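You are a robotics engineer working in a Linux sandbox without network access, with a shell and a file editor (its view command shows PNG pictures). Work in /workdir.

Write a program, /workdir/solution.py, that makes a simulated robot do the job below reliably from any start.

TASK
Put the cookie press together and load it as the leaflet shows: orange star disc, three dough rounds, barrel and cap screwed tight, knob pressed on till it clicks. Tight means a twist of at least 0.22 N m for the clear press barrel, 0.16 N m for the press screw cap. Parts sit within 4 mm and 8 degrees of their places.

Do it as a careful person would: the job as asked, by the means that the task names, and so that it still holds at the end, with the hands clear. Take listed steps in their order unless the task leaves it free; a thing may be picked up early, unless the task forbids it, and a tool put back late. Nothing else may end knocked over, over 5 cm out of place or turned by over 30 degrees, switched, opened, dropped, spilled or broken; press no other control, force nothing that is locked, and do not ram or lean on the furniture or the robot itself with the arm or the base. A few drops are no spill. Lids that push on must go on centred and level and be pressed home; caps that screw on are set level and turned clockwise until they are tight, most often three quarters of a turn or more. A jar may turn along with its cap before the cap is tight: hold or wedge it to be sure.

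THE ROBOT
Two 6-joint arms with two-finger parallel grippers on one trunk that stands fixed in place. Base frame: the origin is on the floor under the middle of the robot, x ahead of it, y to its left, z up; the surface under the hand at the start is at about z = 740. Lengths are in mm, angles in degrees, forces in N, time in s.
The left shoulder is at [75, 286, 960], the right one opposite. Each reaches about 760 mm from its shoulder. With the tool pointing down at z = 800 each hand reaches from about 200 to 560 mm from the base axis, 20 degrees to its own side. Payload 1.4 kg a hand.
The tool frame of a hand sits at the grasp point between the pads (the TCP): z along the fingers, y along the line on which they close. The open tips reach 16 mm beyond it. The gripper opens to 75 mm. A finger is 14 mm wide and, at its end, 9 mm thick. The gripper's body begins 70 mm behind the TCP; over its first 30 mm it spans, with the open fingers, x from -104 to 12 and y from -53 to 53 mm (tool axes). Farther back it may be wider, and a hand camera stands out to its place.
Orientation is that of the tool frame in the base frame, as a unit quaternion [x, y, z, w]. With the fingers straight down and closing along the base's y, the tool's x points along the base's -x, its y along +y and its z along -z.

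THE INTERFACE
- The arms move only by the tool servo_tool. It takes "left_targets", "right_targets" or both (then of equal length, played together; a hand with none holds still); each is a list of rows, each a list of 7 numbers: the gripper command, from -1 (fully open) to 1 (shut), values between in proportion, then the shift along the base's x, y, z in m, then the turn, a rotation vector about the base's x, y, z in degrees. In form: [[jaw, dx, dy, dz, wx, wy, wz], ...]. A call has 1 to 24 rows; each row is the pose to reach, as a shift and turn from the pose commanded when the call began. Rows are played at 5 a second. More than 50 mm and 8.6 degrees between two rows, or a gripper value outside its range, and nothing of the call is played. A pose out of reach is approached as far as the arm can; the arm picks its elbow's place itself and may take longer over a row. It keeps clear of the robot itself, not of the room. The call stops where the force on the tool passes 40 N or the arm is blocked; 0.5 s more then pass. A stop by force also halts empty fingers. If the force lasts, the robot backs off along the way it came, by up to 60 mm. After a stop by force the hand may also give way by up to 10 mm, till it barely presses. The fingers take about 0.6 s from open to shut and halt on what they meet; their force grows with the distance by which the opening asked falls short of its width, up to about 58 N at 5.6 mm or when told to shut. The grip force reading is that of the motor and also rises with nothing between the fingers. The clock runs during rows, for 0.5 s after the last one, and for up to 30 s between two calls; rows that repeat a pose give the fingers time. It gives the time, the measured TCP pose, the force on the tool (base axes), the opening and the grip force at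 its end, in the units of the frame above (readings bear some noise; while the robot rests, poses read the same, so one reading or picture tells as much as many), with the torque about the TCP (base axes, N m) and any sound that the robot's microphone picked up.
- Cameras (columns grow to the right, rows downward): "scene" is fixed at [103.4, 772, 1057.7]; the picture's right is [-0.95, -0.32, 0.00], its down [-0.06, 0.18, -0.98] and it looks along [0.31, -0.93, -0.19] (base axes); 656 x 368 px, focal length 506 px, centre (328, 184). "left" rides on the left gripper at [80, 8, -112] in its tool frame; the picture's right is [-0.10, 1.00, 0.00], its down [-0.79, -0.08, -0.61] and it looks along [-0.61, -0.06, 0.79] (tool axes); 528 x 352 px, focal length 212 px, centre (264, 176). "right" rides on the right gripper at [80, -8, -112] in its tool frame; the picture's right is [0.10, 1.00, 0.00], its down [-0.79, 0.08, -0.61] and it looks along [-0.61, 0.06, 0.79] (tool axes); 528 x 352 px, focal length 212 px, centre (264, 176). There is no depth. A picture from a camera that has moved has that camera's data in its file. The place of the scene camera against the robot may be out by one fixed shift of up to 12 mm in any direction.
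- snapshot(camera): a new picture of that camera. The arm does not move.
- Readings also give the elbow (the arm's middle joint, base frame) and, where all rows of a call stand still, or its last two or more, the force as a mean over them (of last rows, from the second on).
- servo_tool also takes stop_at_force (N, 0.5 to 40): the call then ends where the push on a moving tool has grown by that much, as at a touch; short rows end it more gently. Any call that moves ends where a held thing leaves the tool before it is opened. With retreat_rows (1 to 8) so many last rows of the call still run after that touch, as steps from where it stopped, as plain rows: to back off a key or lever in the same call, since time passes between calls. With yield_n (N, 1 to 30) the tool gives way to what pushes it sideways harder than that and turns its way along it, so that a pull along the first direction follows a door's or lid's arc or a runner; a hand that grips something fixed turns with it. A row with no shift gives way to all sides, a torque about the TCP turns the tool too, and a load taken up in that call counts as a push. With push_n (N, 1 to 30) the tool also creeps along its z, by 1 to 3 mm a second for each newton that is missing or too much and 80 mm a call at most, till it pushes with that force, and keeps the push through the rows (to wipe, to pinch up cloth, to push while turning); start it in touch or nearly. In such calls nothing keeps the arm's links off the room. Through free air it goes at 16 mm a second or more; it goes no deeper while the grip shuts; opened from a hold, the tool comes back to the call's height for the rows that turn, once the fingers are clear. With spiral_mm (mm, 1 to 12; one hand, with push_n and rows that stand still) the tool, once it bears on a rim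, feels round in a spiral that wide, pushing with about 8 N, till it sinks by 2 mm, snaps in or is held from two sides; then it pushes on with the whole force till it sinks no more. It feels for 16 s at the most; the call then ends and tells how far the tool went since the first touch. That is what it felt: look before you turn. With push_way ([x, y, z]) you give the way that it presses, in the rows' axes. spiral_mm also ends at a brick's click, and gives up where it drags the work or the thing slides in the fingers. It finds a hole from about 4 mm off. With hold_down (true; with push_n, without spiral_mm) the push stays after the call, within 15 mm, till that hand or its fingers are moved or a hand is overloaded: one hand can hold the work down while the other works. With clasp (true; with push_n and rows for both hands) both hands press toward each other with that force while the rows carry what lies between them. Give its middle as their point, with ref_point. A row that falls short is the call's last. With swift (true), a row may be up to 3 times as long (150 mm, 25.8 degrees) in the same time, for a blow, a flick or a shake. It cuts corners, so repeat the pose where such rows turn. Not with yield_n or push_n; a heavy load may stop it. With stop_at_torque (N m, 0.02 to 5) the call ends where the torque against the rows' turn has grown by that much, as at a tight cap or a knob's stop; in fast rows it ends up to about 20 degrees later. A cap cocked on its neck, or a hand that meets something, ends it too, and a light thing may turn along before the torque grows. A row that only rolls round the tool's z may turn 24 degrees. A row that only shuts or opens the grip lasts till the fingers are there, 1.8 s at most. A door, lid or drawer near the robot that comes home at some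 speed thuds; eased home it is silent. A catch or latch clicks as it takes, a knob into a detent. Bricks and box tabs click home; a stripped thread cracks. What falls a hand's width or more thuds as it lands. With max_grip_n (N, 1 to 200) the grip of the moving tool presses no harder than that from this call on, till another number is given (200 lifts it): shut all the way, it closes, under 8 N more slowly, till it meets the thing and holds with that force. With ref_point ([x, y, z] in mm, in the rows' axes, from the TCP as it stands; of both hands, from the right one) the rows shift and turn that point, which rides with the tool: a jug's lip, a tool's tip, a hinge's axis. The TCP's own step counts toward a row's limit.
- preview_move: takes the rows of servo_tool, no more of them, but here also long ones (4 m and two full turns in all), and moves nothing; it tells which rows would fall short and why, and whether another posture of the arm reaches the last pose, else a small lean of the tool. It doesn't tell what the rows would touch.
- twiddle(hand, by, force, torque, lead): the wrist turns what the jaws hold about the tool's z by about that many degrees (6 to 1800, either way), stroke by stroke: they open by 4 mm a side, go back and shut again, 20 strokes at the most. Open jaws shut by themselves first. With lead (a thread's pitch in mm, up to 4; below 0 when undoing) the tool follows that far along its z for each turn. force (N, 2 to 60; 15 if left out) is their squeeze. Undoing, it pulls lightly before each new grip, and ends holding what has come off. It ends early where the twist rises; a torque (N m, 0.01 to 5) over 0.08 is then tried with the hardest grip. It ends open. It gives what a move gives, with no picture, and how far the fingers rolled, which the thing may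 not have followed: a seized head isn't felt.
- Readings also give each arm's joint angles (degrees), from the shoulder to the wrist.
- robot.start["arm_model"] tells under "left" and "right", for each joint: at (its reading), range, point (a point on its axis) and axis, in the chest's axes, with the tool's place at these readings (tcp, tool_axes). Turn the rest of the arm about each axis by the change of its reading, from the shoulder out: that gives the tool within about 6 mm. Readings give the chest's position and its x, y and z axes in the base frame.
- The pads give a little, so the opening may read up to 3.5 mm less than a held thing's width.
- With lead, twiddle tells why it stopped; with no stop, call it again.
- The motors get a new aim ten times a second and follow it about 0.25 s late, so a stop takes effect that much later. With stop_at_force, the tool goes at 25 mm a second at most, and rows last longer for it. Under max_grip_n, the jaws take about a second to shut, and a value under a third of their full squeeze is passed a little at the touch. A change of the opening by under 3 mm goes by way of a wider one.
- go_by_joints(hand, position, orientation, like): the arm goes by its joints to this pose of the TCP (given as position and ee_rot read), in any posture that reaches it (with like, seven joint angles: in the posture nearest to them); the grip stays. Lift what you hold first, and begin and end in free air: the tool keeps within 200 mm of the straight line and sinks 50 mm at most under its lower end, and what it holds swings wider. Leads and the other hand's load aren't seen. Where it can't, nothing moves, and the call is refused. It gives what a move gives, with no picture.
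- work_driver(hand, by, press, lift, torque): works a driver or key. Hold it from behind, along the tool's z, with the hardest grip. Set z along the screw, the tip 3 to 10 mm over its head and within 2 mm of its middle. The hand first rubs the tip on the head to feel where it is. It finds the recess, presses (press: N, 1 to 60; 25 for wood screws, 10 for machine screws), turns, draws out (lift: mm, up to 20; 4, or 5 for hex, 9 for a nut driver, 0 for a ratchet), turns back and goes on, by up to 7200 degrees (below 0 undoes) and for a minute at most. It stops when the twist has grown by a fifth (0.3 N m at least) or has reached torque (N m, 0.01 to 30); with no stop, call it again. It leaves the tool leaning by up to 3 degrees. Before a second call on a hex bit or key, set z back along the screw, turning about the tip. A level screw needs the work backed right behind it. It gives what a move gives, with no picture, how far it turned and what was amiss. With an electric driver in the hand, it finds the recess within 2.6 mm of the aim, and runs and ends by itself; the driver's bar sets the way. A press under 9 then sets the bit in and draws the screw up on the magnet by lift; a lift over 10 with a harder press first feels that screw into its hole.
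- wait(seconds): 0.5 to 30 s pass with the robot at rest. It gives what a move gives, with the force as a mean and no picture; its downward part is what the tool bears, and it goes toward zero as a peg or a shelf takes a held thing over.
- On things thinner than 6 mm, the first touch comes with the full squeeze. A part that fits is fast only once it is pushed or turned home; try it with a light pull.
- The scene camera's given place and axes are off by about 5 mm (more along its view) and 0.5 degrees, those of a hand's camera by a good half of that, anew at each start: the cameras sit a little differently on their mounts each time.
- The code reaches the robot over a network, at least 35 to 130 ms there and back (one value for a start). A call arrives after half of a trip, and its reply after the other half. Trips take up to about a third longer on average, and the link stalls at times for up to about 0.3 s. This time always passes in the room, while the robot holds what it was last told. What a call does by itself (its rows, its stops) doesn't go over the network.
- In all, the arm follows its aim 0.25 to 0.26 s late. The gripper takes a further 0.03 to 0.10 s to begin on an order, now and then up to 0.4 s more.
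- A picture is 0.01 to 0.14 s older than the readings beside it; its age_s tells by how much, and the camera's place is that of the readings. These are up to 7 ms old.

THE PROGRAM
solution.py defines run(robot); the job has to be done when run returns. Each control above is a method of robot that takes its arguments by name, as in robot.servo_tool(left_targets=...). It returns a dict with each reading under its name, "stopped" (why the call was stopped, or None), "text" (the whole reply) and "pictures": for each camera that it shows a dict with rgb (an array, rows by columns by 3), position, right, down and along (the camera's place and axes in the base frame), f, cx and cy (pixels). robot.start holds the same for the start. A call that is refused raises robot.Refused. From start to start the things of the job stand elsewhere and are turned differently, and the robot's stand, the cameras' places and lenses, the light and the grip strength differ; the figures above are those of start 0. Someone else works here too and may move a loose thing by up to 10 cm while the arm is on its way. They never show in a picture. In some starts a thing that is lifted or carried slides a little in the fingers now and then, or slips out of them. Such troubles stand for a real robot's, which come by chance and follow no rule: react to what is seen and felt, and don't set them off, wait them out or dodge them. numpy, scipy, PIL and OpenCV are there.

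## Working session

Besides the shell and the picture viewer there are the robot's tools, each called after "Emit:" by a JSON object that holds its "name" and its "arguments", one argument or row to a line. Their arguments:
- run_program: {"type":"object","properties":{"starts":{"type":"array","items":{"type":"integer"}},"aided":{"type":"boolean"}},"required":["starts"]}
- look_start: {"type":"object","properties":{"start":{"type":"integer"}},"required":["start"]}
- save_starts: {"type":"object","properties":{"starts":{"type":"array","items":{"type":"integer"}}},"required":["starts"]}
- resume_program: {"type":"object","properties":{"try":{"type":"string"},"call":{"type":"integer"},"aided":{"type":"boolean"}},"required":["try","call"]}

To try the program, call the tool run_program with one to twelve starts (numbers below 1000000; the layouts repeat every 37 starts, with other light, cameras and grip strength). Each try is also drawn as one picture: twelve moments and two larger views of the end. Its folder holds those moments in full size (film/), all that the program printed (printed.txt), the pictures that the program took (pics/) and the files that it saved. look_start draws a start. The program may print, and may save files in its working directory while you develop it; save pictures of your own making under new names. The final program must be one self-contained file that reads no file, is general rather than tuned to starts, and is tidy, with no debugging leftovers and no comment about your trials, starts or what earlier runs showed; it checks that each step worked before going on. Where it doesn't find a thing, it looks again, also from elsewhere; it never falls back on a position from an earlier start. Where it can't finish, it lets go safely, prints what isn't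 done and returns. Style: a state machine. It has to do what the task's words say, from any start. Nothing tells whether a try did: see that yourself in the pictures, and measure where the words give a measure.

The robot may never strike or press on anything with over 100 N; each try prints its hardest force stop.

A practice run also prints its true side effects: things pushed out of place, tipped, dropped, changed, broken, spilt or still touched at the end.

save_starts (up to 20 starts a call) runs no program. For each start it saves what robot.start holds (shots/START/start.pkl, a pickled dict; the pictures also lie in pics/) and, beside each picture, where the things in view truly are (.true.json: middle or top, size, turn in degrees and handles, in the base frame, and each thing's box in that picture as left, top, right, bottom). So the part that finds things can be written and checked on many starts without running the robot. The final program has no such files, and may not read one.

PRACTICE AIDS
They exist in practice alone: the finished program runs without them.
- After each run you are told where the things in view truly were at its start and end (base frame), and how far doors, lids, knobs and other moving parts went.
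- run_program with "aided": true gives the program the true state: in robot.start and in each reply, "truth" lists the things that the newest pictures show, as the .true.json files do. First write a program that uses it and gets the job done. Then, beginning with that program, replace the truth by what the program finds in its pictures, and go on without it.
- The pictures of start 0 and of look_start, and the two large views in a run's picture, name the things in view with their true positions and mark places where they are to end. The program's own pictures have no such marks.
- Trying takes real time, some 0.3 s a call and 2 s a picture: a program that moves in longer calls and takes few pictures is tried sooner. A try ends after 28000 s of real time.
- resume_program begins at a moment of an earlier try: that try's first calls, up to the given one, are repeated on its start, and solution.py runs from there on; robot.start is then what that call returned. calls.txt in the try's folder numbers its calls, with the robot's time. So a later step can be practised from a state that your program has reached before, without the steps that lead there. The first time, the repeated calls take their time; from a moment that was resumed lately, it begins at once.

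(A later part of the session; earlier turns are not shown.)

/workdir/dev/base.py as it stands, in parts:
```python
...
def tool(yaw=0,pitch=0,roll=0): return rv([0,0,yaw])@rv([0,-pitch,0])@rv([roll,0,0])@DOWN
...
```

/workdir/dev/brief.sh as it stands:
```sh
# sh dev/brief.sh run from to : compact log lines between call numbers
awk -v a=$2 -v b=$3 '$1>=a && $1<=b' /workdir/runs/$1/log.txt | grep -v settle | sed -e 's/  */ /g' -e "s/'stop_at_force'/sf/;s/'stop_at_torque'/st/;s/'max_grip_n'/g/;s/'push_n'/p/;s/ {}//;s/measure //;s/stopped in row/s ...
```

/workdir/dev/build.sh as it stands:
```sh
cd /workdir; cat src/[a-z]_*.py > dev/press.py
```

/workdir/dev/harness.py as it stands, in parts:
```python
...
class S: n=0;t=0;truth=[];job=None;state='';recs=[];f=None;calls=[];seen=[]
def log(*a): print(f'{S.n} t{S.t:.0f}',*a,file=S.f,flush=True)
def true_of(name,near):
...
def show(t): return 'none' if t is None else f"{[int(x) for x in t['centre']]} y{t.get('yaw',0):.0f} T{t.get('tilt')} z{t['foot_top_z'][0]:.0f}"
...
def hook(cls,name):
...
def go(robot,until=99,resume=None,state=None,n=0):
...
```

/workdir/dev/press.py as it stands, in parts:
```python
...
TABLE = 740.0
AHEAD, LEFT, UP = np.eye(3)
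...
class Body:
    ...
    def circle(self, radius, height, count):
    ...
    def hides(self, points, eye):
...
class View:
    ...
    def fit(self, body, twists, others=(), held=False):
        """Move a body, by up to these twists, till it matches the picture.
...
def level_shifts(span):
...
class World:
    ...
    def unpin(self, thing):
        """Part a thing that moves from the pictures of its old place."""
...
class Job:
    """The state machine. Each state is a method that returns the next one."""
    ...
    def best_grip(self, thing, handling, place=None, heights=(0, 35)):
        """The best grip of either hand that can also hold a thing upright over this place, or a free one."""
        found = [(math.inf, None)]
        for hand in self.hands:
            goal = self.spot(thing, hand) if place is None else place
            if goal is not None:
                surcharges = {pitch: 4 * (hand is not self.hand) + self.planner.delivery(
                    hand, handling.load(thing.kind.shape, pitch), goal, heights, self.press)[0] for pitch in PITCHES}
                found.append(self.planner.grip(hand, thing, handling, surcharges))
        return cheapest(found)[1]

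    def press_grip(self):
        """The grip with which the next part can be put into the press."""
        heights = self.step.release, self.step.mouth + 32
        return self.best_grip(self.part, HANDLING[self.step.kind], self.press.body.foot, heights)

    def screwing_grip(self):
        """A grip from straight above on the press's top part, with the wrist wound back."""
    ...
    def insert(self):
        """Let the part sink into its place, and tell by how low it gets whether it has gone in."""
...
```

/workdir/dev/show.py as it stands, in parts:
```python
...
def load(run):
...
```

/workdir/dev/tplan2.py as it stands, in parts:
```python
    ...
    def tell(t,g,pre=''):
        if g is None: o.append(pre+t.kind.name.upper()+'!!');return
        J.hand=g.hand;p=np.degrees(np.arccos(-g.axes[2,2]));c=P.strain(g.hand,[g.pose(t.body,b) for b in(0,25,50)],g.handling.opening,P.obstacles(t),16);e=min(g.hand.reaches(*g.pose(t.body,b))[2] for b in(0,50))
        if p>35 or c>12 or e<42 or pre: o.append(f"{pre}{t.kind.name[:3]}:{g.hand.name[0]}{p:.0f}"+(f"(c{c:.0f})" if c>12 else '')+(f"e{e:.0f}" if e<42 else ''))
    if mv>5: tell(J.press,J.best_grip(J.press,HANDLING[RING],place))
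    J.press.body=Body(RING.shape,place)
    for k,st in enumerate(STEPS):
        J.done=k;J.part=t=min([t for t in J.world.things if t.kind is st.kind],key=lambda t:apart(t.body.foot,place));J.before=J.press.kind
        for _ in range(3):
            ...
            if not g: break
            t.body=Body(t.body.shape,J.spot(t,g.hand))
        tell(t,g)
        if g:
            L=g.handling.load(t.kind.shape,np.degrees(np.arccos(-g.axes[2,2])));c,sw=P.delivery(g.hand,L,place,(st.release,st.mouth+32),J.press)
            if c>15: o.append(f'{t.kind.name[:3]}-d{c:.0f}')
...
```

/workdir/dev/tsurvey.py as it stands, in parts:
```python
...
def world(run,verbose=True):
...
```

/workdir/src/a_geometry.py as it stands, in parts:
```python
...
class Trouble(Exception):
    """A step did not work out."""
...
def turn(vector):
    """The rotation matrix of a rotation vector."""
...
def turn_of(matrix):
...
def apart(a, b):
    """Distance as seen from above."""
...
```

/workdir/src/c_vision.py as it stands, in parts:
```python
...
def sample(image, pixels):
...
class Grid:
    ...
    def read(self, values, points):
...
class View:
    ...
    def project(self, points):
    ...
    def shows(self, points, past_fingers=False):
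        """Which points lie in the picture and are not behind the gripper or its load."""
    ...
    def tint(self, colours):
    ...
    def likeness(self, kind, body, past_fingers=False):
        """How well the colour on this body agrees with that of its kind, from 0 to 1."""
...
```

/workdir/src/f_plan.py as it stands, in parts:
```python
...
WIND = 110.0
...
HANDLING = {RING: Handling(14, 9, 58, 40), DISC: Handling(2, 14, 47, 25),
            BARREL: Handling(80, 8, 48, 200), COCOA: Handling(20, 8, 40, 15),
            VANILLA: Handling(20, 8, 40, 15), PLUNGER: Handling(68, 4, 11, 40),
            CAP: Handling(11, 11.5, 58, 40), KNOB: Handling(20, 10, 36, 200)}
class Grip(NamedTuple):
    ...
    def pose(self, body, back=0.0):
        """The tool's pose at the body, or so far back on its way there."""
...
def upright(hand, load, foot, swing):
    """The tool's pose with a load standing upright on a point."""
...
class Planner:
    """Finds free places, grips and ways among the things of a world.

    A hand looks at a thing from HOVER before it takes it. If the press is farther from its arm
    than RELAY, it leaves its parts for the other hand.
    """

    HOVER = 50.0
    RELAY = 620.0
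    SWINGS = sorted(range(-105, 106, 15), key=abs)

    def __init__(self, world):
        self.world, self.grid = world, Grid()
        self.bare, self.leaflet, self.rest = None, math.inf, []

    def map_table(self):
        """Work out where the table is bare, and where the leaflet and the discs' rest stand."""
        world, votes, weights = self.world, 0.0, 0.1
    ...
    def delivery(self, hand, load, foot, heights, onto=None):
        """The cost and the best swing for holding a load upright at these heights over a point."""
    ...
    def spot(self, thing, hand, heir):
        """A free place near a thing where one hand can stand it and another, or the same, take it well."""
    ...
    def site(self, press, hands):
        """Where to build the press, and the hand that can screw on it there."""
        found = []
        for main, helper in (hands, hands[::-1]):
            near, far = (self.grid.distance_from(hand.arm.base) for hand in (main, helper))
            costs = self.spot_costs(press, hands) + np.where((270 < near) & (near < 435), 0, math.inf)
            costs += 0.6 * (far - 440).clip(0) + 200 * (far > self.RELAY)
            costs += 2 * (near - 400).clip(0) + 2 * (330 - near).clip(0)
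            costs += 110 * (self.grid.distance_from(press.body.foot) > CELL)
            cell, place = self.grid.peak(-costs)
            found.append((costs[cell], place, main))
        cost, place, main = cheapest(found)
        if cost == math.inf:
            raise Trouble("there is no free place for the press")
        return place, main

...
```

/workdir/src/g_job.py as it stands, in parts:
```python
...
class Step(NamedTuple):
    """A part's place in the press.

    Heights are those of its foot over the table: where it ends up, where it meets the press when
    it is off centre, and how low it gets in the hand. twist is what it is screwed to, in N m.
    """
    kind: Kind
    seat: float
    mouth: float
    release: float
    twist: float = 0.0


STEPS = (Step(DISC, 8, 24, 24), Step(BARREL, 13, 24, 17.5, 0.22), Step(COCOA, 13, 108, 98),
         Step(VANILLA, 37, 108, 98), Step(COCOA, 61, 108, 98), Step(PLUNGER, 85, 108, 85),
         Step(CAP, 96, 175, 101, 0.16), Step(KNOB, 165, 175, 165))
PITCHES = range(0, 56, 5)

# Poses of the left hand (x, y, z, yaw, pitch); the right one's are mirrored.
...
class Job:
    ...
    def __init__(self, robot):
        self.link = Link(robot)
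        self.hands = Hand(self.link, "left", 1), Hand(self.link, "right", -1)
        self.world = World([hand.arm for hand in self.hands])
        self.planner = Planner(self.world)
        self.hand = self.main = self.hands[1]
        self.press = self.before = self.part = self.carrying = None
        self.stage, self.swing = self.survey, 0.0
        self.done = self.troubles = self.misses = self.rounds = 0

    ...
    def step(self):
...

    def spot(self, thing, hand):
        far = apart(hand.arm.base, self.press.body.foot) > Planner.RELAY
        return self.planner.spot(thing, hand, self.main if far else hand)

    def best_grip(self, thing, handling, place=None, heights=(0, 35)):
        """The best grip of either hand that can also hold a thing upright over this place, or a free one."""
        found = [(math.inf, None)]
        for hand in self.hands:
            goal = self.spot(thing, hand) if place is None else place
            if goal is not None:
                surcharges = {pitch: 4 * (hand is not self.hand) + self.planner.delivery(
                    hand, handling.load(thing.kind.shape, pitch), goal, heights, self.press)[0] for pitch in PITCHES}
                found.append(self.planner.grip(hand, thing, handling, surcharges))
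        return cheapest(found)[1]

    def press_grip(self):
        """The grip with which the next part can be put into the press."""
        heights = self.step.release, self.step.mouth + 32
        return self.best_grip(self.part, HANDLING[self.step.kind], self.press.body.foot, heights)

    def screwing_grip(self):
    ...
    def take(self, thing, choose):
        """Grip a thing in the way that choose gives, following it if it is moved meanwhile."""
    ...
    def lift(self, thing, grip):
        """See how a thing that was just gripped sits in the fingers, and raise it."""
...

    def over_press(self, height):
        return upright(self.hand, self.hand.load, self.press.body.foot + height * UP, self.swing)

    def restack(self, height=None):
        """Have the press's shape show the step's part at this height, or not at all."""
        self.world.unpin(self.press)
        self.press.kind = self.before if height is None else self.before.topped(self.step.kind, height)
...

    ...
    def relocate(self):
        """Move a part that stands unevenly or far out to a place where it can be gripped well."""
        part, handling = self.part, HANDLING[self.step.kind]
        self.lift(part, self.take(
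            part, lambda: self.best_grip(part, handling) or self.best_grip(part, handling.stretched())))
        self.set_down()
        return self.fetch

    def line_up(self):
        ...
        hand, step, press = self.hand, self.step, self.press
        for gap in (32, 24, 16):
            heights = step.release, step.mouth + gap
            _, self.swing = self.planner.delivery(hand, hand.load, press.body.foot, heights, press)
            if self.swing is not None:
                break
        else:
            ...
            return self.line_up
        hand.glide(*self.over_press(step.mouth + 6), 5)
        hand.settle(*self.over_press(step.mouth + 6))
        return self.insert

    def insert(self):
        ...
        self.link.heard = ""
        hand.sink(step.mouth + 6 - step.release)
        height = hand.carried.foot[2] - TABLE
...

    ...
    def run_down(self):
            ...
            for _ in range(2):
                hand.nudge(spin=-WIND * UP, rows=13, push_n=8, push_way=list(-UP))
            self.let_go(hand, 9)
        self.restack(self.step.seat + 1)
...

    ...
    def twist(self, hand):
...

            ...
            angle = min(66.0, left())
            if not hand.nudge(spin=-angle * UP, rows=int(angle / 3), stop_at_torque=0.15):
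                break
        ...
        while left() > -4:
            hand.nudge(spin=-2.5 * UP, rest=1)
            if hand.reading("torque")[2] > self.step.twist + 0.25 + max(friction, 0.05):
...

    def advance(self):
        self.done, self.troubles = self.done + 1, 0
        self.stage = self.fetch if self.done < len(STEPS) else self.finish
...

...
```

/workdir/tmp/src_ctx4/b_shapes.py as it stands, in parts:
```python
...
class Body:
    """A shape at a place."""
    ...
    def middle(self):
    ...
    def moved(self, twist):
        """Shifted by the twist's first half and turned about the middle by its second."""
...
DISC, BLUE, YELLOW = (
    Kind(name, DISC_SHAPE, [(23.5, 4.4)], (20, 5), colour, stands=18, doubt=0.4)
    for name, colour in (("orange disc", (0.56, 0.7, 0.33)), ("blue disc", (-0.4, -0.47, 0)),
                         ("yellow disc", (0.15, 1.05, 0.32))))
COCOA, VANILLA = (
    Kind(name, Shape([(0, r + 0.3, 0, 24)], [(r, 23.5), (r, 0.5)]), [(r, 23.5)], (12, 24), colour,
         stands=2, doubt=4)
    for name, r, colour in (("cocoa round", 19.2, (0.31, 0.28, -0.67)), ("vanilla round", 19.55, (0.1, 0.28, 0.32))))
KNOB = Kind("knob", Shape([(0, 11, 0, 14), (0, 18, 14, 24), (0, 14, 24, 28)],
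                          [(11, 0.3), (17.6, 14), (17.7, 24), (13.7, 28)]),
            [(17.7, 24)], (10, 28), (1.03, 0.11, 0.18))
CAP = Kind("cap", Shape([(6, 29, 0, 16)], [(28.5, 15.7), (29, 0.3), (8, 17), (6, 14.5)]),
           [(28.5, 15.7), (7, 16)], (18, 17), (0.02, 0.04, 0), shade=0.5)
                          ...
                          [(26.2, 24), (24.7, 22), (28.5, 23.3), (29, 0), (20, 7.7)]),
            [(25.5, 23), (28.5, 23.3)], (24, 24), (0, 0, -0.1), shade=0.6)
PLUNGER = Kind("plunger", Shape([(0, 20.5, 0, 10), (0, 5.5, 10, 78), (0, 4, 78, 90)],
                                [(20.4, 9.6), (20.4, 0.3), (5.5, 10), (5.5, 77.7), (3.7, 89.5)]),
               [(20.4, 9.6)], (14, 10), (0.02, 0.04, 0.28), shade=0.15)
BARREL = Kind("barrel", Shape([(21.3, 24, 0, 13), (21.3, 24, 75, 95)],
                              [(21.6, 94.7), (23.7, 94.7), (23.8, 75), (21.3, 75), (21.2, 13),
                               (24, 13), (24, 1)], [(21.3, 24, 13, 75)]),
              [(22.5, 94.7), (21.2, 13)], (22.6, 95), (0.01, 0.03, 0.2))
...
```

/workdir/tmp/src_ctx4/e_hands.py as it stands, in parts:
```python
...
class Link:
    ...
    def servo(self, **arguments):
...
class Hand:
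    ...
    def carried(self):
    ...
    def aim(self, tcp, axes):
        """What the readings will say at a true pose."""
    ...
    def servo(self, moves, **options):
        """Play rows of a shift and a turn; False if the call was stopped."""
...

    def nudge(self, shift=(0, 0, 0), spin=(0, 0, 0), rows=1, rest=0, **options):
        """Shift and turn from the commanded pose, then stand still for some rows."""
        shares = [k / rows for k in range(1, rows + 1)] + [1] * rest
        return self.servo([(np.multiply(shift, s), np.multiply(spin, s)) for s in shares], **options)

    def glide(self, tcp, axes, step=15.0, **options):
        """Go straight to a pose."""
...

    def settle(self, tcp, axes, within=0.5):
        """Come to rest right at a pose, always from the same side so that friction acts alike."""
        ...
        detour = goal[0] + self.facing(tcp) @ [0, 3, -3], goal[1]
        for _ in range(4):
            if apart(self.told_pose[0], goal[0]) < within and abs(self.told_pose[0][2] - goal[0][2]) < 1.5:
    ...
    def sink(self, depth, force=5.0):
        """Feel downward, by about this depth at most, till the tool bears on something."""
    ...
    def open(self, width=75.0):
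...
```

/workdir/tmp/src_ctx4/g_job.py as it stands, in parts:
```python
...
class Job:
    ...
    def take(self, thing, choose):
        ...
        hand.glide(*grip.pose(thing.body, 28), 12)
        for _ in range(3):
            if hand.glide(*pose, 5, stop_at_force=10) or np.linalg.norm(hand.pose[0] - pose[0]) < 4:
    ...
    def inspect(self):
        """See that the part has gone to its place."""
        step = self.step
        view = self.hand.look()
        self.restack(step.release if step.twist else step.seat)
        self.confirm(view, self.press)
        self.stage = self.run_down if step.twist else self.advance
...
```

View /workdir/tmp/m.png

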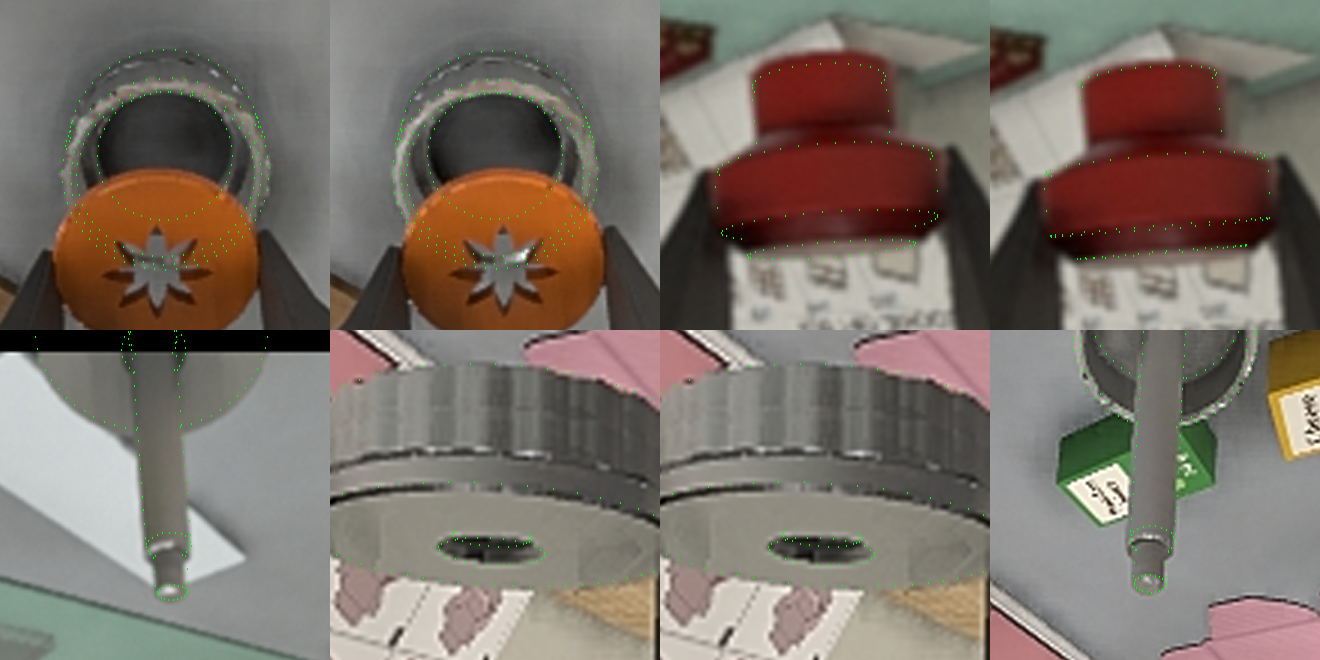

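```bash
cd /workdir; python3 - <<'E'
import sys,glob,os; sys.path.insert(0,'dev')
from show import *
np.set_printoptions(precision=2,suppress=True,linewidth=200)
from collections import defaultdict
D=defaultdict(list)
for d in sorted(glob.glob('runs/02[27]_*')):
    try: R,C=load(os.path.basename(d))
    except Exception as e: print(d,e);continue
    for r in R:
        if r['tag']=='measure' and r['view'] is not None and r['kind'].patch:
            v=r['view'];k=r['kind'];b=r['body']
            p=b.circle(*k.patch,24);p=p[v.shows(p)&~b.hides(p,v.eye)]
            if len(p)<6: continue
            t=v.tint(np.median(sample(v.rgb,v.project(p)[None])[0],axis=0))
            D[k.name].append((d[-6:],t,float(k.likeness(t)),v.fit(b,level_shifts(1),r['others'])[1],r['ok']))
for k,L in D.items():
    T=np.array([l[1] for l in L]);print(k,len(L),'min',T.min(0),'max',T.max(0),'like',np.sort([l[2] for l in L])[:5],'edge',np.sort([l[3] for l in L if l[4]])[:5])
for l in D['ring']: print(l)
E
```

```text
ring 25 min [-0.03 -0.03 -0.96] max [ 0.04  0.08 -0.26] like [0.82 0.85 0.87 0.92 0.94] edge [0.4  0.41 0.41 0.42 0.43]
orange disc 8 min [0.58 0.78 0.01] max [0.64 0.96 0.32] like [0.93 0.95 0.95 0.96 0.96] edge [0.56 0.61 0.65 0.65 0.66]
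barrel 6 min [ 0.01  0.02 -0.04] max [0.03 0.05 0.23] like [0.99 0.99 1.   1.   1.  ] edge [0.46 0.52 0.52 0.53 0.54]
cocoa round 24 min [ 0.26  0.21 -1.18] max [ 0.36  0.35 -0.69] like [0.77 0.89 0.9  0.93 0.97] edge [0.38 0.39 0.46 0.5  0.57]
vanilla round 13 min [0.1  0.28 0.02] max [0.13 0.34 0.37] like [0.96 0.98 0.98 0.98 1.  ] edge [0.5  0.5  0.52 0.56 0.6 ]
plunger 5 min [0.02 0.04 0.04] max [0.03 0.06 0.28] like [0.83 0.98 0.99 0.99 1.  ] edge [0.45 0.5  0.5  0.51 0.54]
cap 7 min [ 0.    0.02 -0.19] max [0.03 0.08 0.01] like [1. 1. 1. 1. 1.] edge [0.42 0.44 0.45 0.5  0.53]
knob 8 min [ 0.65  0.08 -0.26] max [1.13 0.17 0.18] like [0.88 0.88 0.91 0.92 0.94] edge [0.48 0.49 0.52 0.52 0.55]
('start0', array([ 0.01,  0.03, -0.71]), 0.9513443618088597, 0.47159117438506426, True)
('start0', array([ 0.01,  0.01, -0.41]), 0.9968852021318623, 0.4815557637990927, True)
('start0', array([ 0.02,  0.02, -0.69]), 0.9626012978810784, 0.42977041234997343, True)
('start1', array([ 0.01,  0.04, -0.76]), 0.9238757438509199, 0.40839629492619084, True)
('start2', array([ 0.  ,  0.05, -0.4 ]), 0.9679966785059815, 0.4050913124561619, True)
('start2', array([ 0.03,  0.05, -0.42]), 0.9632615631144799, 0.4577647213704572, True)
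('start2', array([ 0.01,  0.05, -0.46]), 0.970810307320322, 0.4847146193775734, True)
('start2', array([ 0.02,  0.05, -0.44]), 0.9711206389253919, 0.4921345221879353, True)
('start2', array([ 0.02,  0.04, -0.46]), 0.982637632980211, 0.47984591728582116, True)
('start2', array([ 0.01,  0.06, -0.53]), 0.9475330337727259, 0.48671795816217855, True)
('start2', array([ 0.  ,  0.05, -0.46]), 0.9708475783955276, 0.48700372422439475, True)
('start7', array([ 0.02,  0.05, -0.38]), 0.9670499866426261, 0.5254746660202532, True)
('start7', array([ 0.02,  0.05, -0.58]), 0.938800508019315, 0.440384250894982, True)
('start7', array([ 0.04,  0.06, -0.76]), 0.8234862248533252, 0.46951254957610306, True)
('start2', array([-0.03,  0.01, -0.26]), 0.9970161555249727, 0.0036208699830820017, False)
('start2', array([-0.03,  0.  , -0.59]), 0.9746551686490752, 0.10909637196412923, False)
('start2', array([-0.02,  0.03, -0.29]), 0.994393963077438, 0.42977381784166374, True)
('start2', array([ 0.  ,  0.03, -0.31]), 0.9953544923104535, 0.49817134080767256, True)
('start2', array([ 0.01, -0.03, -0.96]), 0.8719300668821424, 0.4033508806113224, True)
('start3', array([ 0.02,  0.01, -0.62]), 0.9794488107670383, 0.42720515293107814, True)
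('start7', array([ 0.01,  0.06, -0.55]), 0.945822793439915, 0.5408808750390255, True)
('start7', array([ 0.01,  0.06, -0.54]), 0.9482522832202702, 0.4210630653981645, True)
('start7', array([ 0.01,  0.02, -0.73]), 0.9576756309560874, 0.3447077721724851, False)
('start7', array([ 0.01,  0.05, -0.6 ]), 0.9473870716318084, 0.488527362270179, True)
('start7', array([ 0.02,  0.08, -0.67]), 0.846754631301063, 0.4514336580576197, True)
```

```bash
cd /workdir; rm -rf tmp/src_ctx5; cp -r src tmp/src_ctx5; python3 - <<'E'
import re
def sub(f,a,b,c=1):
    s=open(f).read();assert s.count(a)>=1,(f,a);assert c==0 or s.count(a)==c,(f,a,s.count(a));open(f,'w').write(s.replace(a,b))
B,E_,F,G='src/b_shapes.py','src/e_hands.py','src/f_plan.py','src/g_job.py'
sub(B,'(24, 24), (0, 0, -0.1), shade=0.6)','(24, 24), (0.01, 0.04, -0.45), shade=0.8)')
# rolling about the true vertical
sub(E_,'''    def glide(self, tcp''','''    def screw(self, angle, rows=1, rest=0, **options):
        """Turn clockwise about the true vertical, from the commanded pose."""
        tcp, axes = self.pose
        (start, start_axes), *poses = (self.aim(tcp, turn(-a * UP) @ axes) for a in np.linspace(0, angle, rows + 1))
        return self.servo([(p - start, turn_of(a @ start_axes.T)) for p, a in poses + poses[-1:] * rest], **options)

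    def glide(self, tcp''')
sub(E_,'''    def nudge(self, shift=(0, 0, 0), spin=(0, 0, 0), rows=1, rest=0, **options):
        """Shift and turn from the commanded pose, then stand still for some rows."""
        shares = [k / rows for k in range(1, rows + 1)] + [1] * rest
        return self.servo([(np.multiply(shift, s), np.multiply(spin, s)) for s in shares], **options)
''','''    def nudge(self, shift=(0, 0, 0), rest=0, **options):
        """Shift from the commanded pose, then stand still for some rows."""
        return self.servo([(shift, np.zeros(3))] * (1 + rest), **options)
''')
sub(G,'hand.nudge(spin=-WIND * UP, rows=13, push_n=8, push_way=list(-UP))\n','hand.screw(WIND, 14, push_n=8, push_way=list(-UP))\n            self.shift_press(hand.pose[0])\n')
sub(G,'hand.nudge(spin=-angle * UP, rows=int(angle / 3), stop_at_torque=0.15)','hand.screw(angle, int(angle / 3), stop_at_torque=0.15)')
sub(G,'hand.nudge(spin=-2.5 * UP, rest=1)','hand.screw(2.5, rest=1)')
sub(G,'''    def restack(self''','''    def shift_press(self, point):
        """Take the press to have been dragged to under a point."""
        self.world.unpin(self.press)
        self.press.body = Body(self.press.kind.shape, [point[0], point[1], TABLE])

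    def restack(self''')
sub(G,'''    it is off centre, and how low it gets in the hand. twist is what it is screwed to, in N m.
    """
    kind: Kind
    seat: float
    mouth: float
    release: float
    twist: float = 0.0


STEPS = (Step(DISC, 8, 24, 24), Step(BARREL, 13, 24, 17.5, 0.22), Step(COCOA, 13, 108, 98),
         Step(VANILLA, 37, 108, 98), Step(COCOA, 61, 108, 98), Step(PLUNGER, 85, 108, 85),
         Step(CAP, 96, 175, 101, 0.16), Step(KNOB, 165, 175, 165))
PITCHES = range(0, 56, 5)
''','''    it is off centre, and how low it gets in the hand. It is lined up from gap above the mouth, and
    goes in with its far edge dipped by lean. twist is what it is screwed to, in N m.
    """
    kind: Kind
    seat: float
    mouth: float
    release: float
    gap: float = 32.0
    lean: float = 0.0
    twist: float = 0.0


STEPS = (Step(DISC, 8, 30, 24, gap=48, lean=17), Step(BARREL, 13, 24, 17.5, twist=0.22),
         Step(COCOA, 13, 108, 98), Step(VANILLA, 37, 108, 98), Step(COCOA, 61, 108, 98),
         Step(PLUNGER, 85, 108, 85), Step(CAP, 96, 175, 101, gap=24, twist=0.16), Step(KNOB, 165, 175, 165, gap=24))

# The pitches of the hand, and those at which its camera judges distances well.
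PITCHES = range(0, 56, 5)
STEEP = range(0, 26, 5)
''')
sub(G,'self.done = self.troubles = self.misses = self.rounds = 0','self.done = self.troubles = self.misses = self.moves = self.rounds = 0')
sub(G,'''    def spot(self, thing, hand):
        far = apart(hand.arm.base, self.press.body.foot) > Planner.RELAY
        return self.planner.spot(thing, hand, self.main if far else hand)

    def best_grip(self, thing, handling, place=None, heights=(0, 35)):
''','''    def best_grip(self, thing, handling, place=None, heights=(0, 35), pitches=PITCHES, lean=0.0):
''')
sub(G,'self.spot(thing, hand) if place','self.planner.spot(thing, hand, self.main) if place',2)
sub(G,'''                    hand, handling.load(thing.kind.shape, pitch), goal, heights, self.press)[0] for pitch in PITCHES}''','''                    hand, handling.load(thing.kind.shape, pitch - lean), goal, heights, self.press)[0]
                    for pitch in pitches}''')
sub(G,'''        heights = self.step.release, self.step.mouth + 32
        return self.best_grip(self.part, HANDLING[self.step.kind], self.press.body.foot, heights)
''','''        step = self.step
        heights, pitches = (step.release, step.mouth + step.gap), STEEP if self.moves < 2 else PITCHES
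        return self.best_grip(self.part, HANDLING[step.kind], self.press.body.foot, heights, pitches, step.lean)
''')
sub(G,'''    def over_press(self, height):
        return upright(self.hand, self.hand.load, self.press.body.foot + height * UP, self.swing)
''','''    def leaned(self):
        """A body that stands upright when the load leans as the step asks."""
        return self.hand.load.moved(np.append(np.zeros(3), -self.step.lean * LEFT))

    def over_press(self, height, out=0.0):
        """The tool's pose with the load so high over the press, and so far beyond its middle."""
        tcp, axes = upright(self.hand, self.leaned(), self.press.body.foot + height * UP, self.swing)
        return tcp + out * np.cross(axes[:, 1], UP), axes
''')
sub(G,'''        part, handling = self.part, HANDLING[self.step.kind]
        self.lift(part, self.take(
''','''        part, handling = self.part, HANDLING[self.step.kind]
        self.moves += 1
        if self.moves > 4:
            raise Trouble(f"there is no good place for the {part.kind.name}")
        self.lift(part, self.take(
''')
sub(G,'''        for gap in (32, 24, 16):
            heights = step.release, step.mouth + gap
            _, self.swing = self.planner.delivery(hand, hand.load, press.body.foot, heights, press)
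''','''        for gap in (step.gap, 16):
            heights = step.release, step.mouth + gap
            _, self.swing = self.planner.delivery(hand, self.leaned(), press.body.foot, heights, press)
''')
sub(G,'''        hand.glide(*self.over_press(step.mouth + 6), 5)
        hand.settle(*self.over_press(step.mouth + 6))
        return self.insert
''','''        pose = self.over_press(step.mouth + 6, -2 if step.lean else 0)
        hand.glide(*pose, 5)
        hand.settle(*pose)
        return self.tuck if step.lean else self.insert

    def tuck(self):
        """Dip the disc's far edge into the ring and draw the ring along by it, which centres the two."""
        height = self.step.release + 2.5
        self.hand.glide(*self.over_press(height, -2), 2, stop_at_force=12)
        self.hand.glide(*self.over_press(height, 6), 1.5, stop_at_force=12)
        self.shift_press(self.hand.carried.middle)
        return self.insert
''')
sub(G,'hand.sink(step.mouth + 6 - step.release)','hand.sink(max(4, hand.carried.foot[2] - TABLE - step.release))')
sub(G,'self.done, self.troubles = self.done + 1, 0','self.done, self.troubles, self.moves = self.done + 1, 0, 0')
sub(F,'''    A hand looks at a thing from HOVER before it takes it. If the press is farther from its arm
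    than RELAY, it leaves its parts for the other hand.
    """

    HOVER = 50.0
    RELAY = 620.0
''','''    A hand looks at a thing from HOVER before it takes it.
    """

    HOVER = 50.0
''')
sub(F,'200 * (far > self.RELAY)','200 * (far > 620)')
s=open('dev/tplan2.py').read()
s=s.replace("J.done=k;","J.done=k;J.moves=0;").replace("for _ in range(3):","for _ in range(4):").replace("t.body=Body(t.body.shape,J.spot(t,g.hand))","t.body=Body(t.body.shape,P.spot(t,g.hand,J.main));J.moves+=1").replace("if p>35 or","if p>26 or").replace("np.degrees(np.arccos(-g.axes[2,2])));c,sw","np.degrees(np.arccos(-g.axes[2,2]))-st.lean);c,sw").replace("st.mouth+32","st.mouth+st.gap")
open('dev/tplan2.py','w').write(s)
E
sh dev/build.sh; cd dev; (python3 tplan2.py $(seq 0 2 36) > ../tmp/p0.txt 2>&1 &) ; time python3 tplan2.py $(seq 1 2 36) > ../tmp/p1.txt 2>&1; sleep 20; sort -n ../tmp/p0.txt ../tmp/p1.txt
```

```text
0 l398/359
1 r373/459 ora:r5(c13)
2 r425/514 ora:l10(c17)e41 >bar:l45e41 >bar:l35 bar:l35 coc:r15e41 >plu:l55 >cap:r50(c48)e29
3 l355/603 ora:l10(c14) >bar:r25 coc:l25(c45)e30 >van:r45 >coc:r0 >cap:r30 >kno:l50
4 l364/360
5 r399/462 cap:r20e41
6 l400/436
7 l388/351
8 l418/449 ora:l0(c12)
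9 l393/543 rin:r40 ora:l0(c13) cap:r25e40 cap-d88
10 l362/566 ora:l5(c13) >bar:r40 van-d88 coc-d88 >plu:r35 >cap:r25 kno:l25e38
11 r332/547 ora:r10(c14) >coc:r40 >kno:l35
12 l339/429 bar:l0e41 >van:l35
13 r398/530 >cap:r45 >kno:l40
14 l400/521 ora:r5(c13) >bar:l45 >cap:r35
15 r389/440 kno:r0(c26)
16 r289/464 ora:l0(c12) kno:r15e41
17 r308/430 ora:r5(c13)
18 l353/618 ora:l0(c13) bar:l20e41 >van:l40 >plu:r30 >cap:r0
19 l362/498 >cap:r40
20 r346/550 ora:r20(c16) >plu:l45 >cap:r35 >kno:l25
21 r376/459
22 l320/575 ora:l10(c14) >coc:r35 cap:l25(c80)e24 >kno:r40
23 r318/437 ora:r0(c19)
24 r375/441 ora:l0(c13) >van:l35 >kno:r35
25 r382/501 ora:r10(c14) van:r15e41 plu:r25(c95)e22 kno:l25(c26)e33
26 l418/453
27 l331/473 ora:l5(c13) plu:r25e41
28 l400/512
29 r331/597 ora:r0(c19) >kno:l0
30 l349/415
31 r399/329 ora:l0(c13)
32 r360/452 ora:r5(c15) kno:l25(c41)e30
33 r418/493 >van:r35 cap:r25(c22)e35
34 r345/524 ora:r5(c14)
35 l351/496
36 l339/509
real	0m48.424s
user	0m47.448s
sys	0m0.182s
```

```bash
cd /workdir; cat > dev/ed.py <<'E'
def sub(f,a,b,c=1):
    s=open(f).read();assert s.count(a)>=1,(f,a);assert c==0 or s.count(a)==c,(f,a,s.count(a));open(f,'w').write(s.replace(a,b))
A,B,C,D,E_,F,G=['/workdir/src/'+n+'.py' for n in('a_geometry','b_shapes','c_vision','d_world','e_hands','f_plan','g_job')]
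E
python3 - <<'E'
import sys; sys.path.insert(0,'dev')
from ed import *
sub(G,'''heights=(0, 35), pitches=PITCHES, lean=0.0):
        """The best grip of either hand that can also hold a thing upright over this place, or a free one."""
        found = [(math.inf, None)]
''','''heights=(0, 35), lean=0.0, choosy=False):
        """The best grip of either hand that can also hold a thing over this place, or over a free one."""
        found = [(50 if choosy else math.inf, None)]
''')
sub(G,'for pitch in pitches}','for pitch in (STEEP if choosy else PITCHES)}')
sub(G,'''        """The grip with which the next part can be put into the press."""
        step = self.step
        heights, pitches = (step.release, step.mouth + step.gap), STEEP if self.moves < 2 else PITCHES
        return self.best_grip(self.part, HANDLING[step.kind], self.press.body.foot, heights, pitches, step.lean)
''','''        """The grip for putting the next part into the press: a good one, till the part has been moved twice."""
        step = self.step
        heights = step.release, step.mouth + step.gap
        return self.best_grip(self.part, HANDLING[step.kind], self.press.body.foot, heights, step.lean, self.moves < 2)
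''')
E
sh dev/build.sh; cd dev; (python3 tplan2.py $(seq 0 2 36) > ../tmp/p0.txt 2>&1 &) ; time python3 tplan2.py $(seq 1 2 36) > ../tmp/p1.txt 2>&1; sleep 15; sort -n ../tmp/p0.txt ../tmp/p1.txt | grep ">"; ls ../runs/027_start2/*.pkl ../runs/027_start7/*.pkl
```

```text
2 r425/514 ora:l10(c17)e41 >bar:l45e41 >bar:l35 bar:l35 coc:r15e41 >plu:l55 >cap:r50(c48)e29
3 l355/603 ora:l10(c14) >bar:r25 >coc:r0 >van:r45 >coc:r0 >cap:r30 >kno:l50
9 l393/543 rin:r40 ora:l0(c13) >cap:r30
10 l362/566 ora:l5(c13) >bar:r40 >van:r0 >coc:r0 >plu:r35 >cap:r25 kno:l25e38
11 r332/547 ora:r10(c14) >coc:r40 >kno:l35
12 l339/429 bar:l0e41 >van:l35
13 r398/530 >cap:r45 >kno:l40
14 l400/521 ora:r5(c13) >bar:l45 >cap:r35
18 l353/618 ora:l0(c13) bar:l20e41 >van:l40 >plu:r30 >cap:r0
19 l362/498 >cap:r40
20 r346/550 ora:r20(c16) >plu:l45 >cap:r35 >kno:l25
22 l320/575 ora:l10(c14) >coc:r35 >cap:l30 >kno:r40
24 r375/441 ora:l0(c13) >van:l35 >kno:r35
25 r382/501 ora:r10(c14) van:r15e41 >plu:r30 >kno:l35
29 r331/597 ora:r0(c19) >kno:l0
32 r360/452 ora:r5(c15) >kno:l30
33 r418/493 >van:r35 cap:r25(c22)e35
../runs/027_start2/job_107.pkl
../runs/027_start2/job_119.pkl
../runs/027_start2/job_131.pkl
../runs/027_start2/job_143.pkl
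../runs/027_start2/job_155.pkl
../runs/027_start2/job_167.pkl
../runs/027_start2/job_30.pkl
../runs/027_start2/job_52.pkl
../runs/027_start2/job_83.pkl
../runs/027_start2/job_95.pkl
../runs/027_start2/recs.pkl
../runs/027_start7/job_104.pkl
../runs/027_start7/job_124.pkl
../runs/027_start7/job_149.pkl
../runs/027_start7/job_191.pkl
../runs/027_start7/job_217.pkl
../runs/027_start7/job_237.pkl
../runs/027_start7/job_265.pkl
../runs/027_start7/job_283.pkl
../runs/027_start7/job_30.pkl
../runs/027_start7/job_308.pkl
../runs/027_start7/job_334.pkl
../runs/027_start7/job_346.pkl
../runs/027_start7/job_358.pkl
../runs/027_start7/job_381.pkl
../runs/027_start7/job_405.pkl
../runs/027_start7/job_440.pkl
../runs/027_start7/job_465.pkl
../runs/027_start7/job_48.pkl
../runs/027_start7/job_61.pkl
../runs/027_start7/job_73.pkl
../runs/027_start7/recs.pkl
real	1m7.004s
user	1m5.789s
sys	0m0.274s
```

```bash
cd /workdir; echo 0 > tmp/k.txt; cat > solution.py <<'E'
import sys; sys.path.insert(0,'/workdir/dev')
from harness import *
k=int(open('/workdir/tmp/k.txt').read());open('/workdir/tmp/k.txt','w').write(str(k+1))
ERR=[(3,0),(-3,0),(0,2.5),(-2,-2),(2.5,2)][k%5]
Job.moves=0
@hook(World,'measure')
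def _(old,W,view,thing):
    r=old(W,view,thing)
    if view.load is not None:
        a=view.tool[:,1];thing.body=thing.body.moved(np.append(ERR[0]*np.cross(a,UP)+ERR[1]*a*[1,1,0],np.zeros(3)));log('INJECT',ERR)
    return r
@hook(Hand,'servo')
def _(old,H,*a,**k):
    r=old(H,*a,**k)
    if S.state in('tuck','insert'):
        d=true_of('orange disc',H.pose[0]);g=true_of('ring',H.pose[0])
        log('     disc',show(d),'ring',show(g),'bel',H.carried.middle if H.load else '')
    return r
def run(robot): go(robot,until=1,resume='/workdir/runs/027_start7/job_48.pkl',state='fetch',n=48)
E
```

```text
(no output)
```

Emit:
{"name": "resume_program", "arguments": {
  "try": "027_start7",
  "call": 48,
  "aided": true
}}

```text
start 7: the program ran to its end; ended at 217 s after 82 calls; force stops 0; side effects: none; picture: runs/030_start7/film.png
truly, at the start (base frame, mm): press foot ring middle [542.0, -117.0, 752.0], turned -72.0 degrees; orange star disc middle [328.0, 76.0, 760.0], turned -58.0 degrees; cocoa dough round middle [272.0, -275.0, 756.0], turned 100.0 degrees; vanilla dough round middle [298.0, -196.0, 758.0], turned 29.0 degrees; cocoa dough round middle [363.0, -78.0, 752.0], turned -25.0 degrees; press plunger middle [508.0, 5.0, 785.0], turned 10.0 degrees; clear press barrel middle [503.0, 82.0, 787.0], turned -177.0 degrees; press screw cap middle [488.0, -241.0, 748.0], turned -7.0 degrees; red press knob middle [241.0, -114.0, 754.0], turned 34.0 degrees; pink cookie mailer right inner wall middle [300.0, 423.0, 741.0], turned to -0.0 degrees (shut 90.0, open 0.0); pink cookie mailer right wall top middle [300.0, 454.0, 741.0], turned to -0.0 degrees (shut 90.0, open 0.0); small white board middle [292.0, -220.0, 743.0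], turned -78.0 degrees; pink cookie mailer right outer wall middle [300.0, 486.0, 741.0], turned to -0.0 degrees (shut 90.0, open 0.0); yellow carton middle [348.0, 314.0, 754.0], turned -95.0 degrees; brown carton middle [238.0, 314.0, 754.0], turned -86.0 degrees; pink cookie mailer right front ear middle [221.0, 497.0, 741.0], turned to -0.0 degrees (shut 90.0, open 0.0)
truly, at the end (base frame, mm): press foot ring middle [379.0, 218.0, 752.0], turned -38.0 degrees; orange star disc middle [378.0, 218.0, 750.0], turned -108.0 degrees; cocoa dough round middle [272.0, -275.0, 756.0], turned 100.0 degrees; vanilla dough round middle [298.0, -196.0, 758.0], turned 29.0 degrees; cocoa dough round middle [363.0, -78.0, 752.0], turned -25.0 degrees; press plunger middle [508.0, 5.0, 785.0], turned 10.0 degrees; clear press barrel middle [503.0, 82.0, 787.0], turned -177.0 degrees; press screw cap middle [488.0, -241.0, 748.0], turned -7.0 degrees; red press knob middle [241.0, -114.0, 754.0], turned 34.0 degrees; blue clover disc middle [396.0, 119.0, 760.0], turned -58.0 degrees; yellow carton middle [348.0, 314.0, 754.0], turned -95.0 degrees; green carton middle [458.0, 314.0, 754.0], turned -87.0 degrees; wooden disc rest middle [328.0, 76.0, 749.0], turned -58.0 degrees; yellow flower disc middle [261.0, 33.0, 760.0], turned -58.0 degrees; clear square lid middle [283.0, -472.0, 760.0], turned -90.0 degrees; small white board middle [292.0, -220.0, 743.0], turned -78.0 degrees
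truly, parts that move: pink cookie mailer right inner wall turns from 90 (shut) to 0 (open) degrees: -0 at the start, -0 to -0 on the way, -0 at the end; pink cookie mailer right wall top turns from 90 (shut) to 0 (open) degrees: -0 at the start, -0 to -0 on the way, -0 at the end; pink cookie mailer right outer wall turns from 90 (shut) to 0 (open) degrees: -0 at the start, -0 to -0 on the way, -0 at the end; pink cookie mailer right front ear turns from 90 (shut) to 0 (open) degrees: -0 at the start, -0 to -0 on the way, -0 at the end; pink cookie mailer right back ear turns from 90 (shut) to 0 (open) degrees: 0 at the start, 0 to 0 on the way, 0 at the end; pink cookie mailer right lid wing turns from 90 (shut) to 0 (open) degrees: 0 at the start, 0 to 0 on the way, 0 at the end
insert: the orange disc doesn't go in
done 1 t 216.8 cpu 5
```

```bash
cd /workdir; d=$(ls runs | tail -1); sh dev/brief.sh $d 0 999 170
```

```text
48 t0 FETCH orange disc
53 t104 orange disc True q0.68 [339. 69.7 758.1] moved [-0.1 -0.7 0. ] true [328, 76, 760] y-58 T0 z758 
56 t110 . l {g: 25} tcp [339. 70.8 771.9] yaw36 F [-1. -0.4 -0.7] Tz 0.01 w 46.6 
59 t112 LINE_UP orange disc
61 t116 ring True q0.36 [377.7 216.7 740. ] moved [-1.3 1.8 0. ] true [367, 220, 752] y-34 T0 z740 ERR ora l out 0.3 side -1.1 z 1.1 pitch 0 T16
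61 t116 INJECT (3, 0)
66 t124 TUCK orange disc
67 t126 disc [369, 221, 770] y-108 T17 z761 ring [367, 220, 752] y-34 T0 z740 bel [378.8 215.9 770.4]
68 t128 disc [373, 220, 771] y-108 T18 z761 ring [370, 220, 752] y-35 T0 z740 bel [383.2 214.7 771. ]
68 t128 INSERT orange disc
69 t129 . l {p: 5.0} foot [382.4 214.8 768.3] yaw-15 F [-1.6 1. 2.7] Tz 0.0 w 46.6 
69 t129 disc [373, 220, 771] y-108 T18 z761 ring [370, 220, 752] y-35 T0 z740 bel [383.2 214.6 770.7]
69 t129 SUNK orange disc to 28.3 want 24
70 t131 . l foot [382.1 214.8 772.8] yaw-15 F [ 0.1 0.5 -1.1] Tz 0.01 w 46.6 
70 t131 disc [373, 220, 773] y-108 T17 z763 ring [370, 220, 752] y-35 T0 z740 bel [382.8 214.6 775.2]
70 t131 LINE_UP orange disc
72 t132 ring True q0.46 [381. 215.8 740. ] moved [-2.2 1.1 0. ] true [370, 220, 752] y-35 T0 z740 ERR ora l out -0.9 side -0.8 z 2.8 pitch 0 T16
72 t132 INJECT (3, 0)
75 t138 TUCK orange disc
76 t139 disc [373, 221, 770] y-108 T17 z761 ring [370, 220, 752] y-35 T0 z740 bel [382.2 215.3 772.4]
77 t142 disc [373, 221, 771] y-108 T18 z760 ring [370, 220, 752] y-36 T0 z740 bel [382.5 215.2 772.5]
77 t142 INSERT orange disc
78 t142 . l {p: 5.0} foot [382.1 215.4 769.8] yaw-15 F [-2.8 0.9 4.1] Tz -0.02 w 46.6 
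78 t142 disc [373, 221, 770] y-108 T19 z760 ring [370, 220, 752] y-36 T0 z740 bel [382.8 215.2 772.2]
78 t142 SUNK orange disc to 29.8 want 24
79 t144 . l foot [384.1 214.8 770.4] yaw-15 F [ 1. 0.7 -0.6] Tz -0.05 w 46.6 
79 t144 disc [375, 220, 770] y-108 T16 z761 ring [373, 220, 752] y-36 T0 z740 bel [384.8 214.6 772.8]
79 t144 LINE_UP orange disc
81 t145 ring True q0.47 [383.5 214.8 740. ] moved [ 0.9 -0.4 0. ] true [373, 220, 752] y-36 T0 z740 ERR ora l out -0.2 side 0.2 z 3.5 pitch 0 T16
81 t145 INJECT (3, 0)
85 t152 TUCK orange disc
86 t154 disc [375, 220, 770] y-108 T17 z761 ring [373, 220, 752] y-36 T0 z740 bel [384.7 214. 772.8]
87 t156 disc [375, 219, 771] y-108 T18 z760 ring [373, 220, 752] y-36 T0 z740 bel [385. 213.5 772.5]
87 t156 INSERT orange disc
88 t157 . l {p: 5.0} foot [384.6 214.1 770.1] yaw-15 F [-2.8 1.6 3.1] Tz 0.02 w 46.6 
88 t157 disc [375, 219, 770] y-108 T18 z760 ring [373, 220, 752] y-37 T0 z740 bel [385.4 213.9 772.4]
88 t157 SUNK orange disc to 30.1 want 24
89 t158 . l foot [386.7 214.8 770.7] yaw-15 F [ 5.6 -1.8 -2.3] Tz 0.05 w 46.6 
89 t158 disc [377, 219, 771] y-108 T16 z761 ring [375, 219, 752] y-37 T0 z740 bel [387.3 214.7 773.1]
89 t158 TROUBLE the orange disc doesn't go in
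89 t158 RECOVER orange disc
93 t164 . l {p: 5.0} foot [488. 218.6 743.5] yaw-11 F [-0.7 -0.1 0.7] Tz 0.0 w 46.6 
94 t166 . l {p: 5.0} foot [488.3 218.2 742.9] yaw-11 F [-1.5 -0.2 2.1] Tz 0.01 w 46.6 
94 t166 SUNK orange disc to 2.9 want 0
98 t169 orange disc True q0.73 [489.3 218.8 740. ] moved [0.1 0.6 0. ] true [477, 222, 742] y-104 T0 z740 
101 t173 ring True q0.52 [386.6 213.6 740. ] moved [-0.2 -0.3 0. ] true [375, 219, 752] y-37 T0 z740 
101 t173 FETCH orange disc
104 t176 orange disc True q0.74 [488.7 217.6 740. ] moved [0. 0.5 0. ] true [477, 222, 742] y-104 T0 z740 
107 t182 . l {g: 25} tcp [488.3 217.9 755.1] yaw-11 F [-0.3 0.6 0.7] Tz 0.0 w 46.4 
110 t185 LINE_UP orange disc
112 t186 ring True q0.44 [384.9 213.6 740. ] moved [-1.6 -0.1 0. ] true [375, 219, 752] y-37 T0 z740 ERR ora l out 0.5 side 0.2 z 2.2 pitch -0 T16
112 t186 INJECT (3, 0)
114 t191 TUCK orange disc
115 t193 disc [376, 218, 768] y-108 T17 z759 ring [375, 219, 752] y-37 T0 z740 bel [386. 212.4 769.5]
116 t195 disc [380, 217, 768] y-108 T17 z758 ring [379, 218, 752] y-38 T0 z740 bel [390.4 212.2 769.3]
116 t195 INSERT orange disc
117 t196 . l {p: 5.0} foot [389.5 211.7 767. ] yaw-15 F [ 1.9 -0.1 1.2] Tz -0.01 w 46.4 
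117 t196 disc [380, 217, 768] y-108 T18 z758 ring [379, 218, 752] y-38 T0 z740 bel [390.3 211.5 769.4]
117 t196 SUNK orange disc to 27.0 want 24
118 t197 . l foot [389.5 212. 767.1] yaw-15 F [0.1 0.6 1.5] Tz -0.03 w 46.4 
118 t197 disc [380, 217, 768] y-108 T18 z758 ring [379, 218, 752] y-38 T0 z740 bel [390.3 211.8 769.5]
119 t198 . l tcp [394.4 210.7 781.4] yaw-15 F [-0.3 -0.4 -0.4] Tz 0.0 w 72.6 
119 t198 disc [378, 218, 750] y-108 T0 z748 ring [379, 218, 752] y-38 T0 z740 bel 
120 t200 . l tcp [402.4 209.3 824. ] yaw-15 F [-0.2 0.6 -0.7] Tz 0.01 w 72.6 
120 t200 disc [378, 218, 750] y-108 T0 z748 ring [379, 218, 752] y-38 T0 z740 bel 
120 t200 INSPECT orange disc
123 t202 press True q0.52 [390.4 212.9 740. ] moved [-0.1 0.1 0. ] true [379, 218, 752] y-38 T0 z740 
123 t202 filling orange disc
123 t202 TAMP orange disc
127 t212 . l {p: 5.0} tcp [391.1 213.2 772.6] yaw-15 F [0.2 0.5 0.9] Tz 0.01 w 3.2 
128 t214 . l {p: 5.0} tcp [392.3 213. 768.5] yaw-15 F [0.3 0.1 3.4] Tz -0.01 w 3.2 
129 t215 . l {p: 5.0} tcp [392.3 213. 768.5] yaw-15 F [-0.8 -0.2 5.2] Tz -0.03 w 3.2 
130 t217 FETCH barrel
130 t217 END 1
```

```bash
cd /workdir; python3 - <<'E'
import sys; sys.path.insert(0,'dev')
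from ed import *
sub(G,'''                surcharges = {pitch: 4 * (hand is not self.hand) + self.planner.delivery(
                    hand, handling.load(thing.kind.shape, pitch - lean), goal, heights, self.press)[0]
''','''                surcharges = {pitch + lean: 4 * (hand is not self.hand) - lean + self.planner.delivery(
                    hand, handling.load(thing.kind.shape, pitch), goal, heights, self.press)[0]
''')
sub(G,'Step(DISC, 8, 30, 24, gap=48, lean=17)','Step(DISC, 8, 32, 25, gap=48, lean=20)')
sub(G,'self.over_press(height, 6), 1.5','self.over_press(height, 7), 1.5')
E
sh dev/build.sh; echo 0 > tmp/k.txt; cd dev; sed -i 's/if p>26 or/if p>26+20*(t.kind is DISC) or/' tplan2.py; sed -i 's/for k,st in enumerate(STEPS):/for k,st in list(enumerate(STEPS))[:int(__import__("os").environ.get("K",9))]:/' tplan2.py;  K=1 python3 tplan2.py $(seq 0 36) | grep "ora\|ORA" | tr '\n' ';'
```

```text
0 l398/359 ora:r20(c16);1 r373/459 ora:r20(c16);2 r425/514 ora:l20(c16);3 l355/603 ora:l20(c16);4 l364/360 ora:r20(c16);5 r399/462 ora:r20(c16);6 l400/436 ora:r20(c18);7 l388/351 ora:r20(c16);8 l418/449 ora:l20(c17);9 l393/543 rin:r40 ora:l20(c17);10 l362/566 ora:l20(c16);11 r332/547 ora:r20(c16);12 l339/429 ora:l20(c16);13 r398/530 ora:l35(c20);14 l400/521 ora:l20(c18);15 r389/440 ora:r20(c16);16 r289/464 ora:l20(c16);17 r308/430 ora:r20(c16);18 l353/618 ora:l20(c18);19 l362/498 ora:l20(c16);20 r346/550 ora:r20(c16);21 r376/459 ora:l20(c16);22 l320/575 ora:l20(c16);23 r318/437 ora:r20(c18);24 r375/441 ora:l20(c18);25 r382/501 ora:r20(c16);26 l418/453 ora:r20(c16);27 l331/473 ora:l20(c16);28 l400/512 ora:l20(c16);29 r331/597 ora:r20(c17);30 l349/415 ora:r20(c16);31 r399/329 ora:l20(c18);32 r360/452 ora:r20(c16);33 r418/493 ora:r20(c16);34 r345/524 ora:r20(c18);35 l351/496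 ora:l20(c16);36 l339/509 ora:l20(c16);
```

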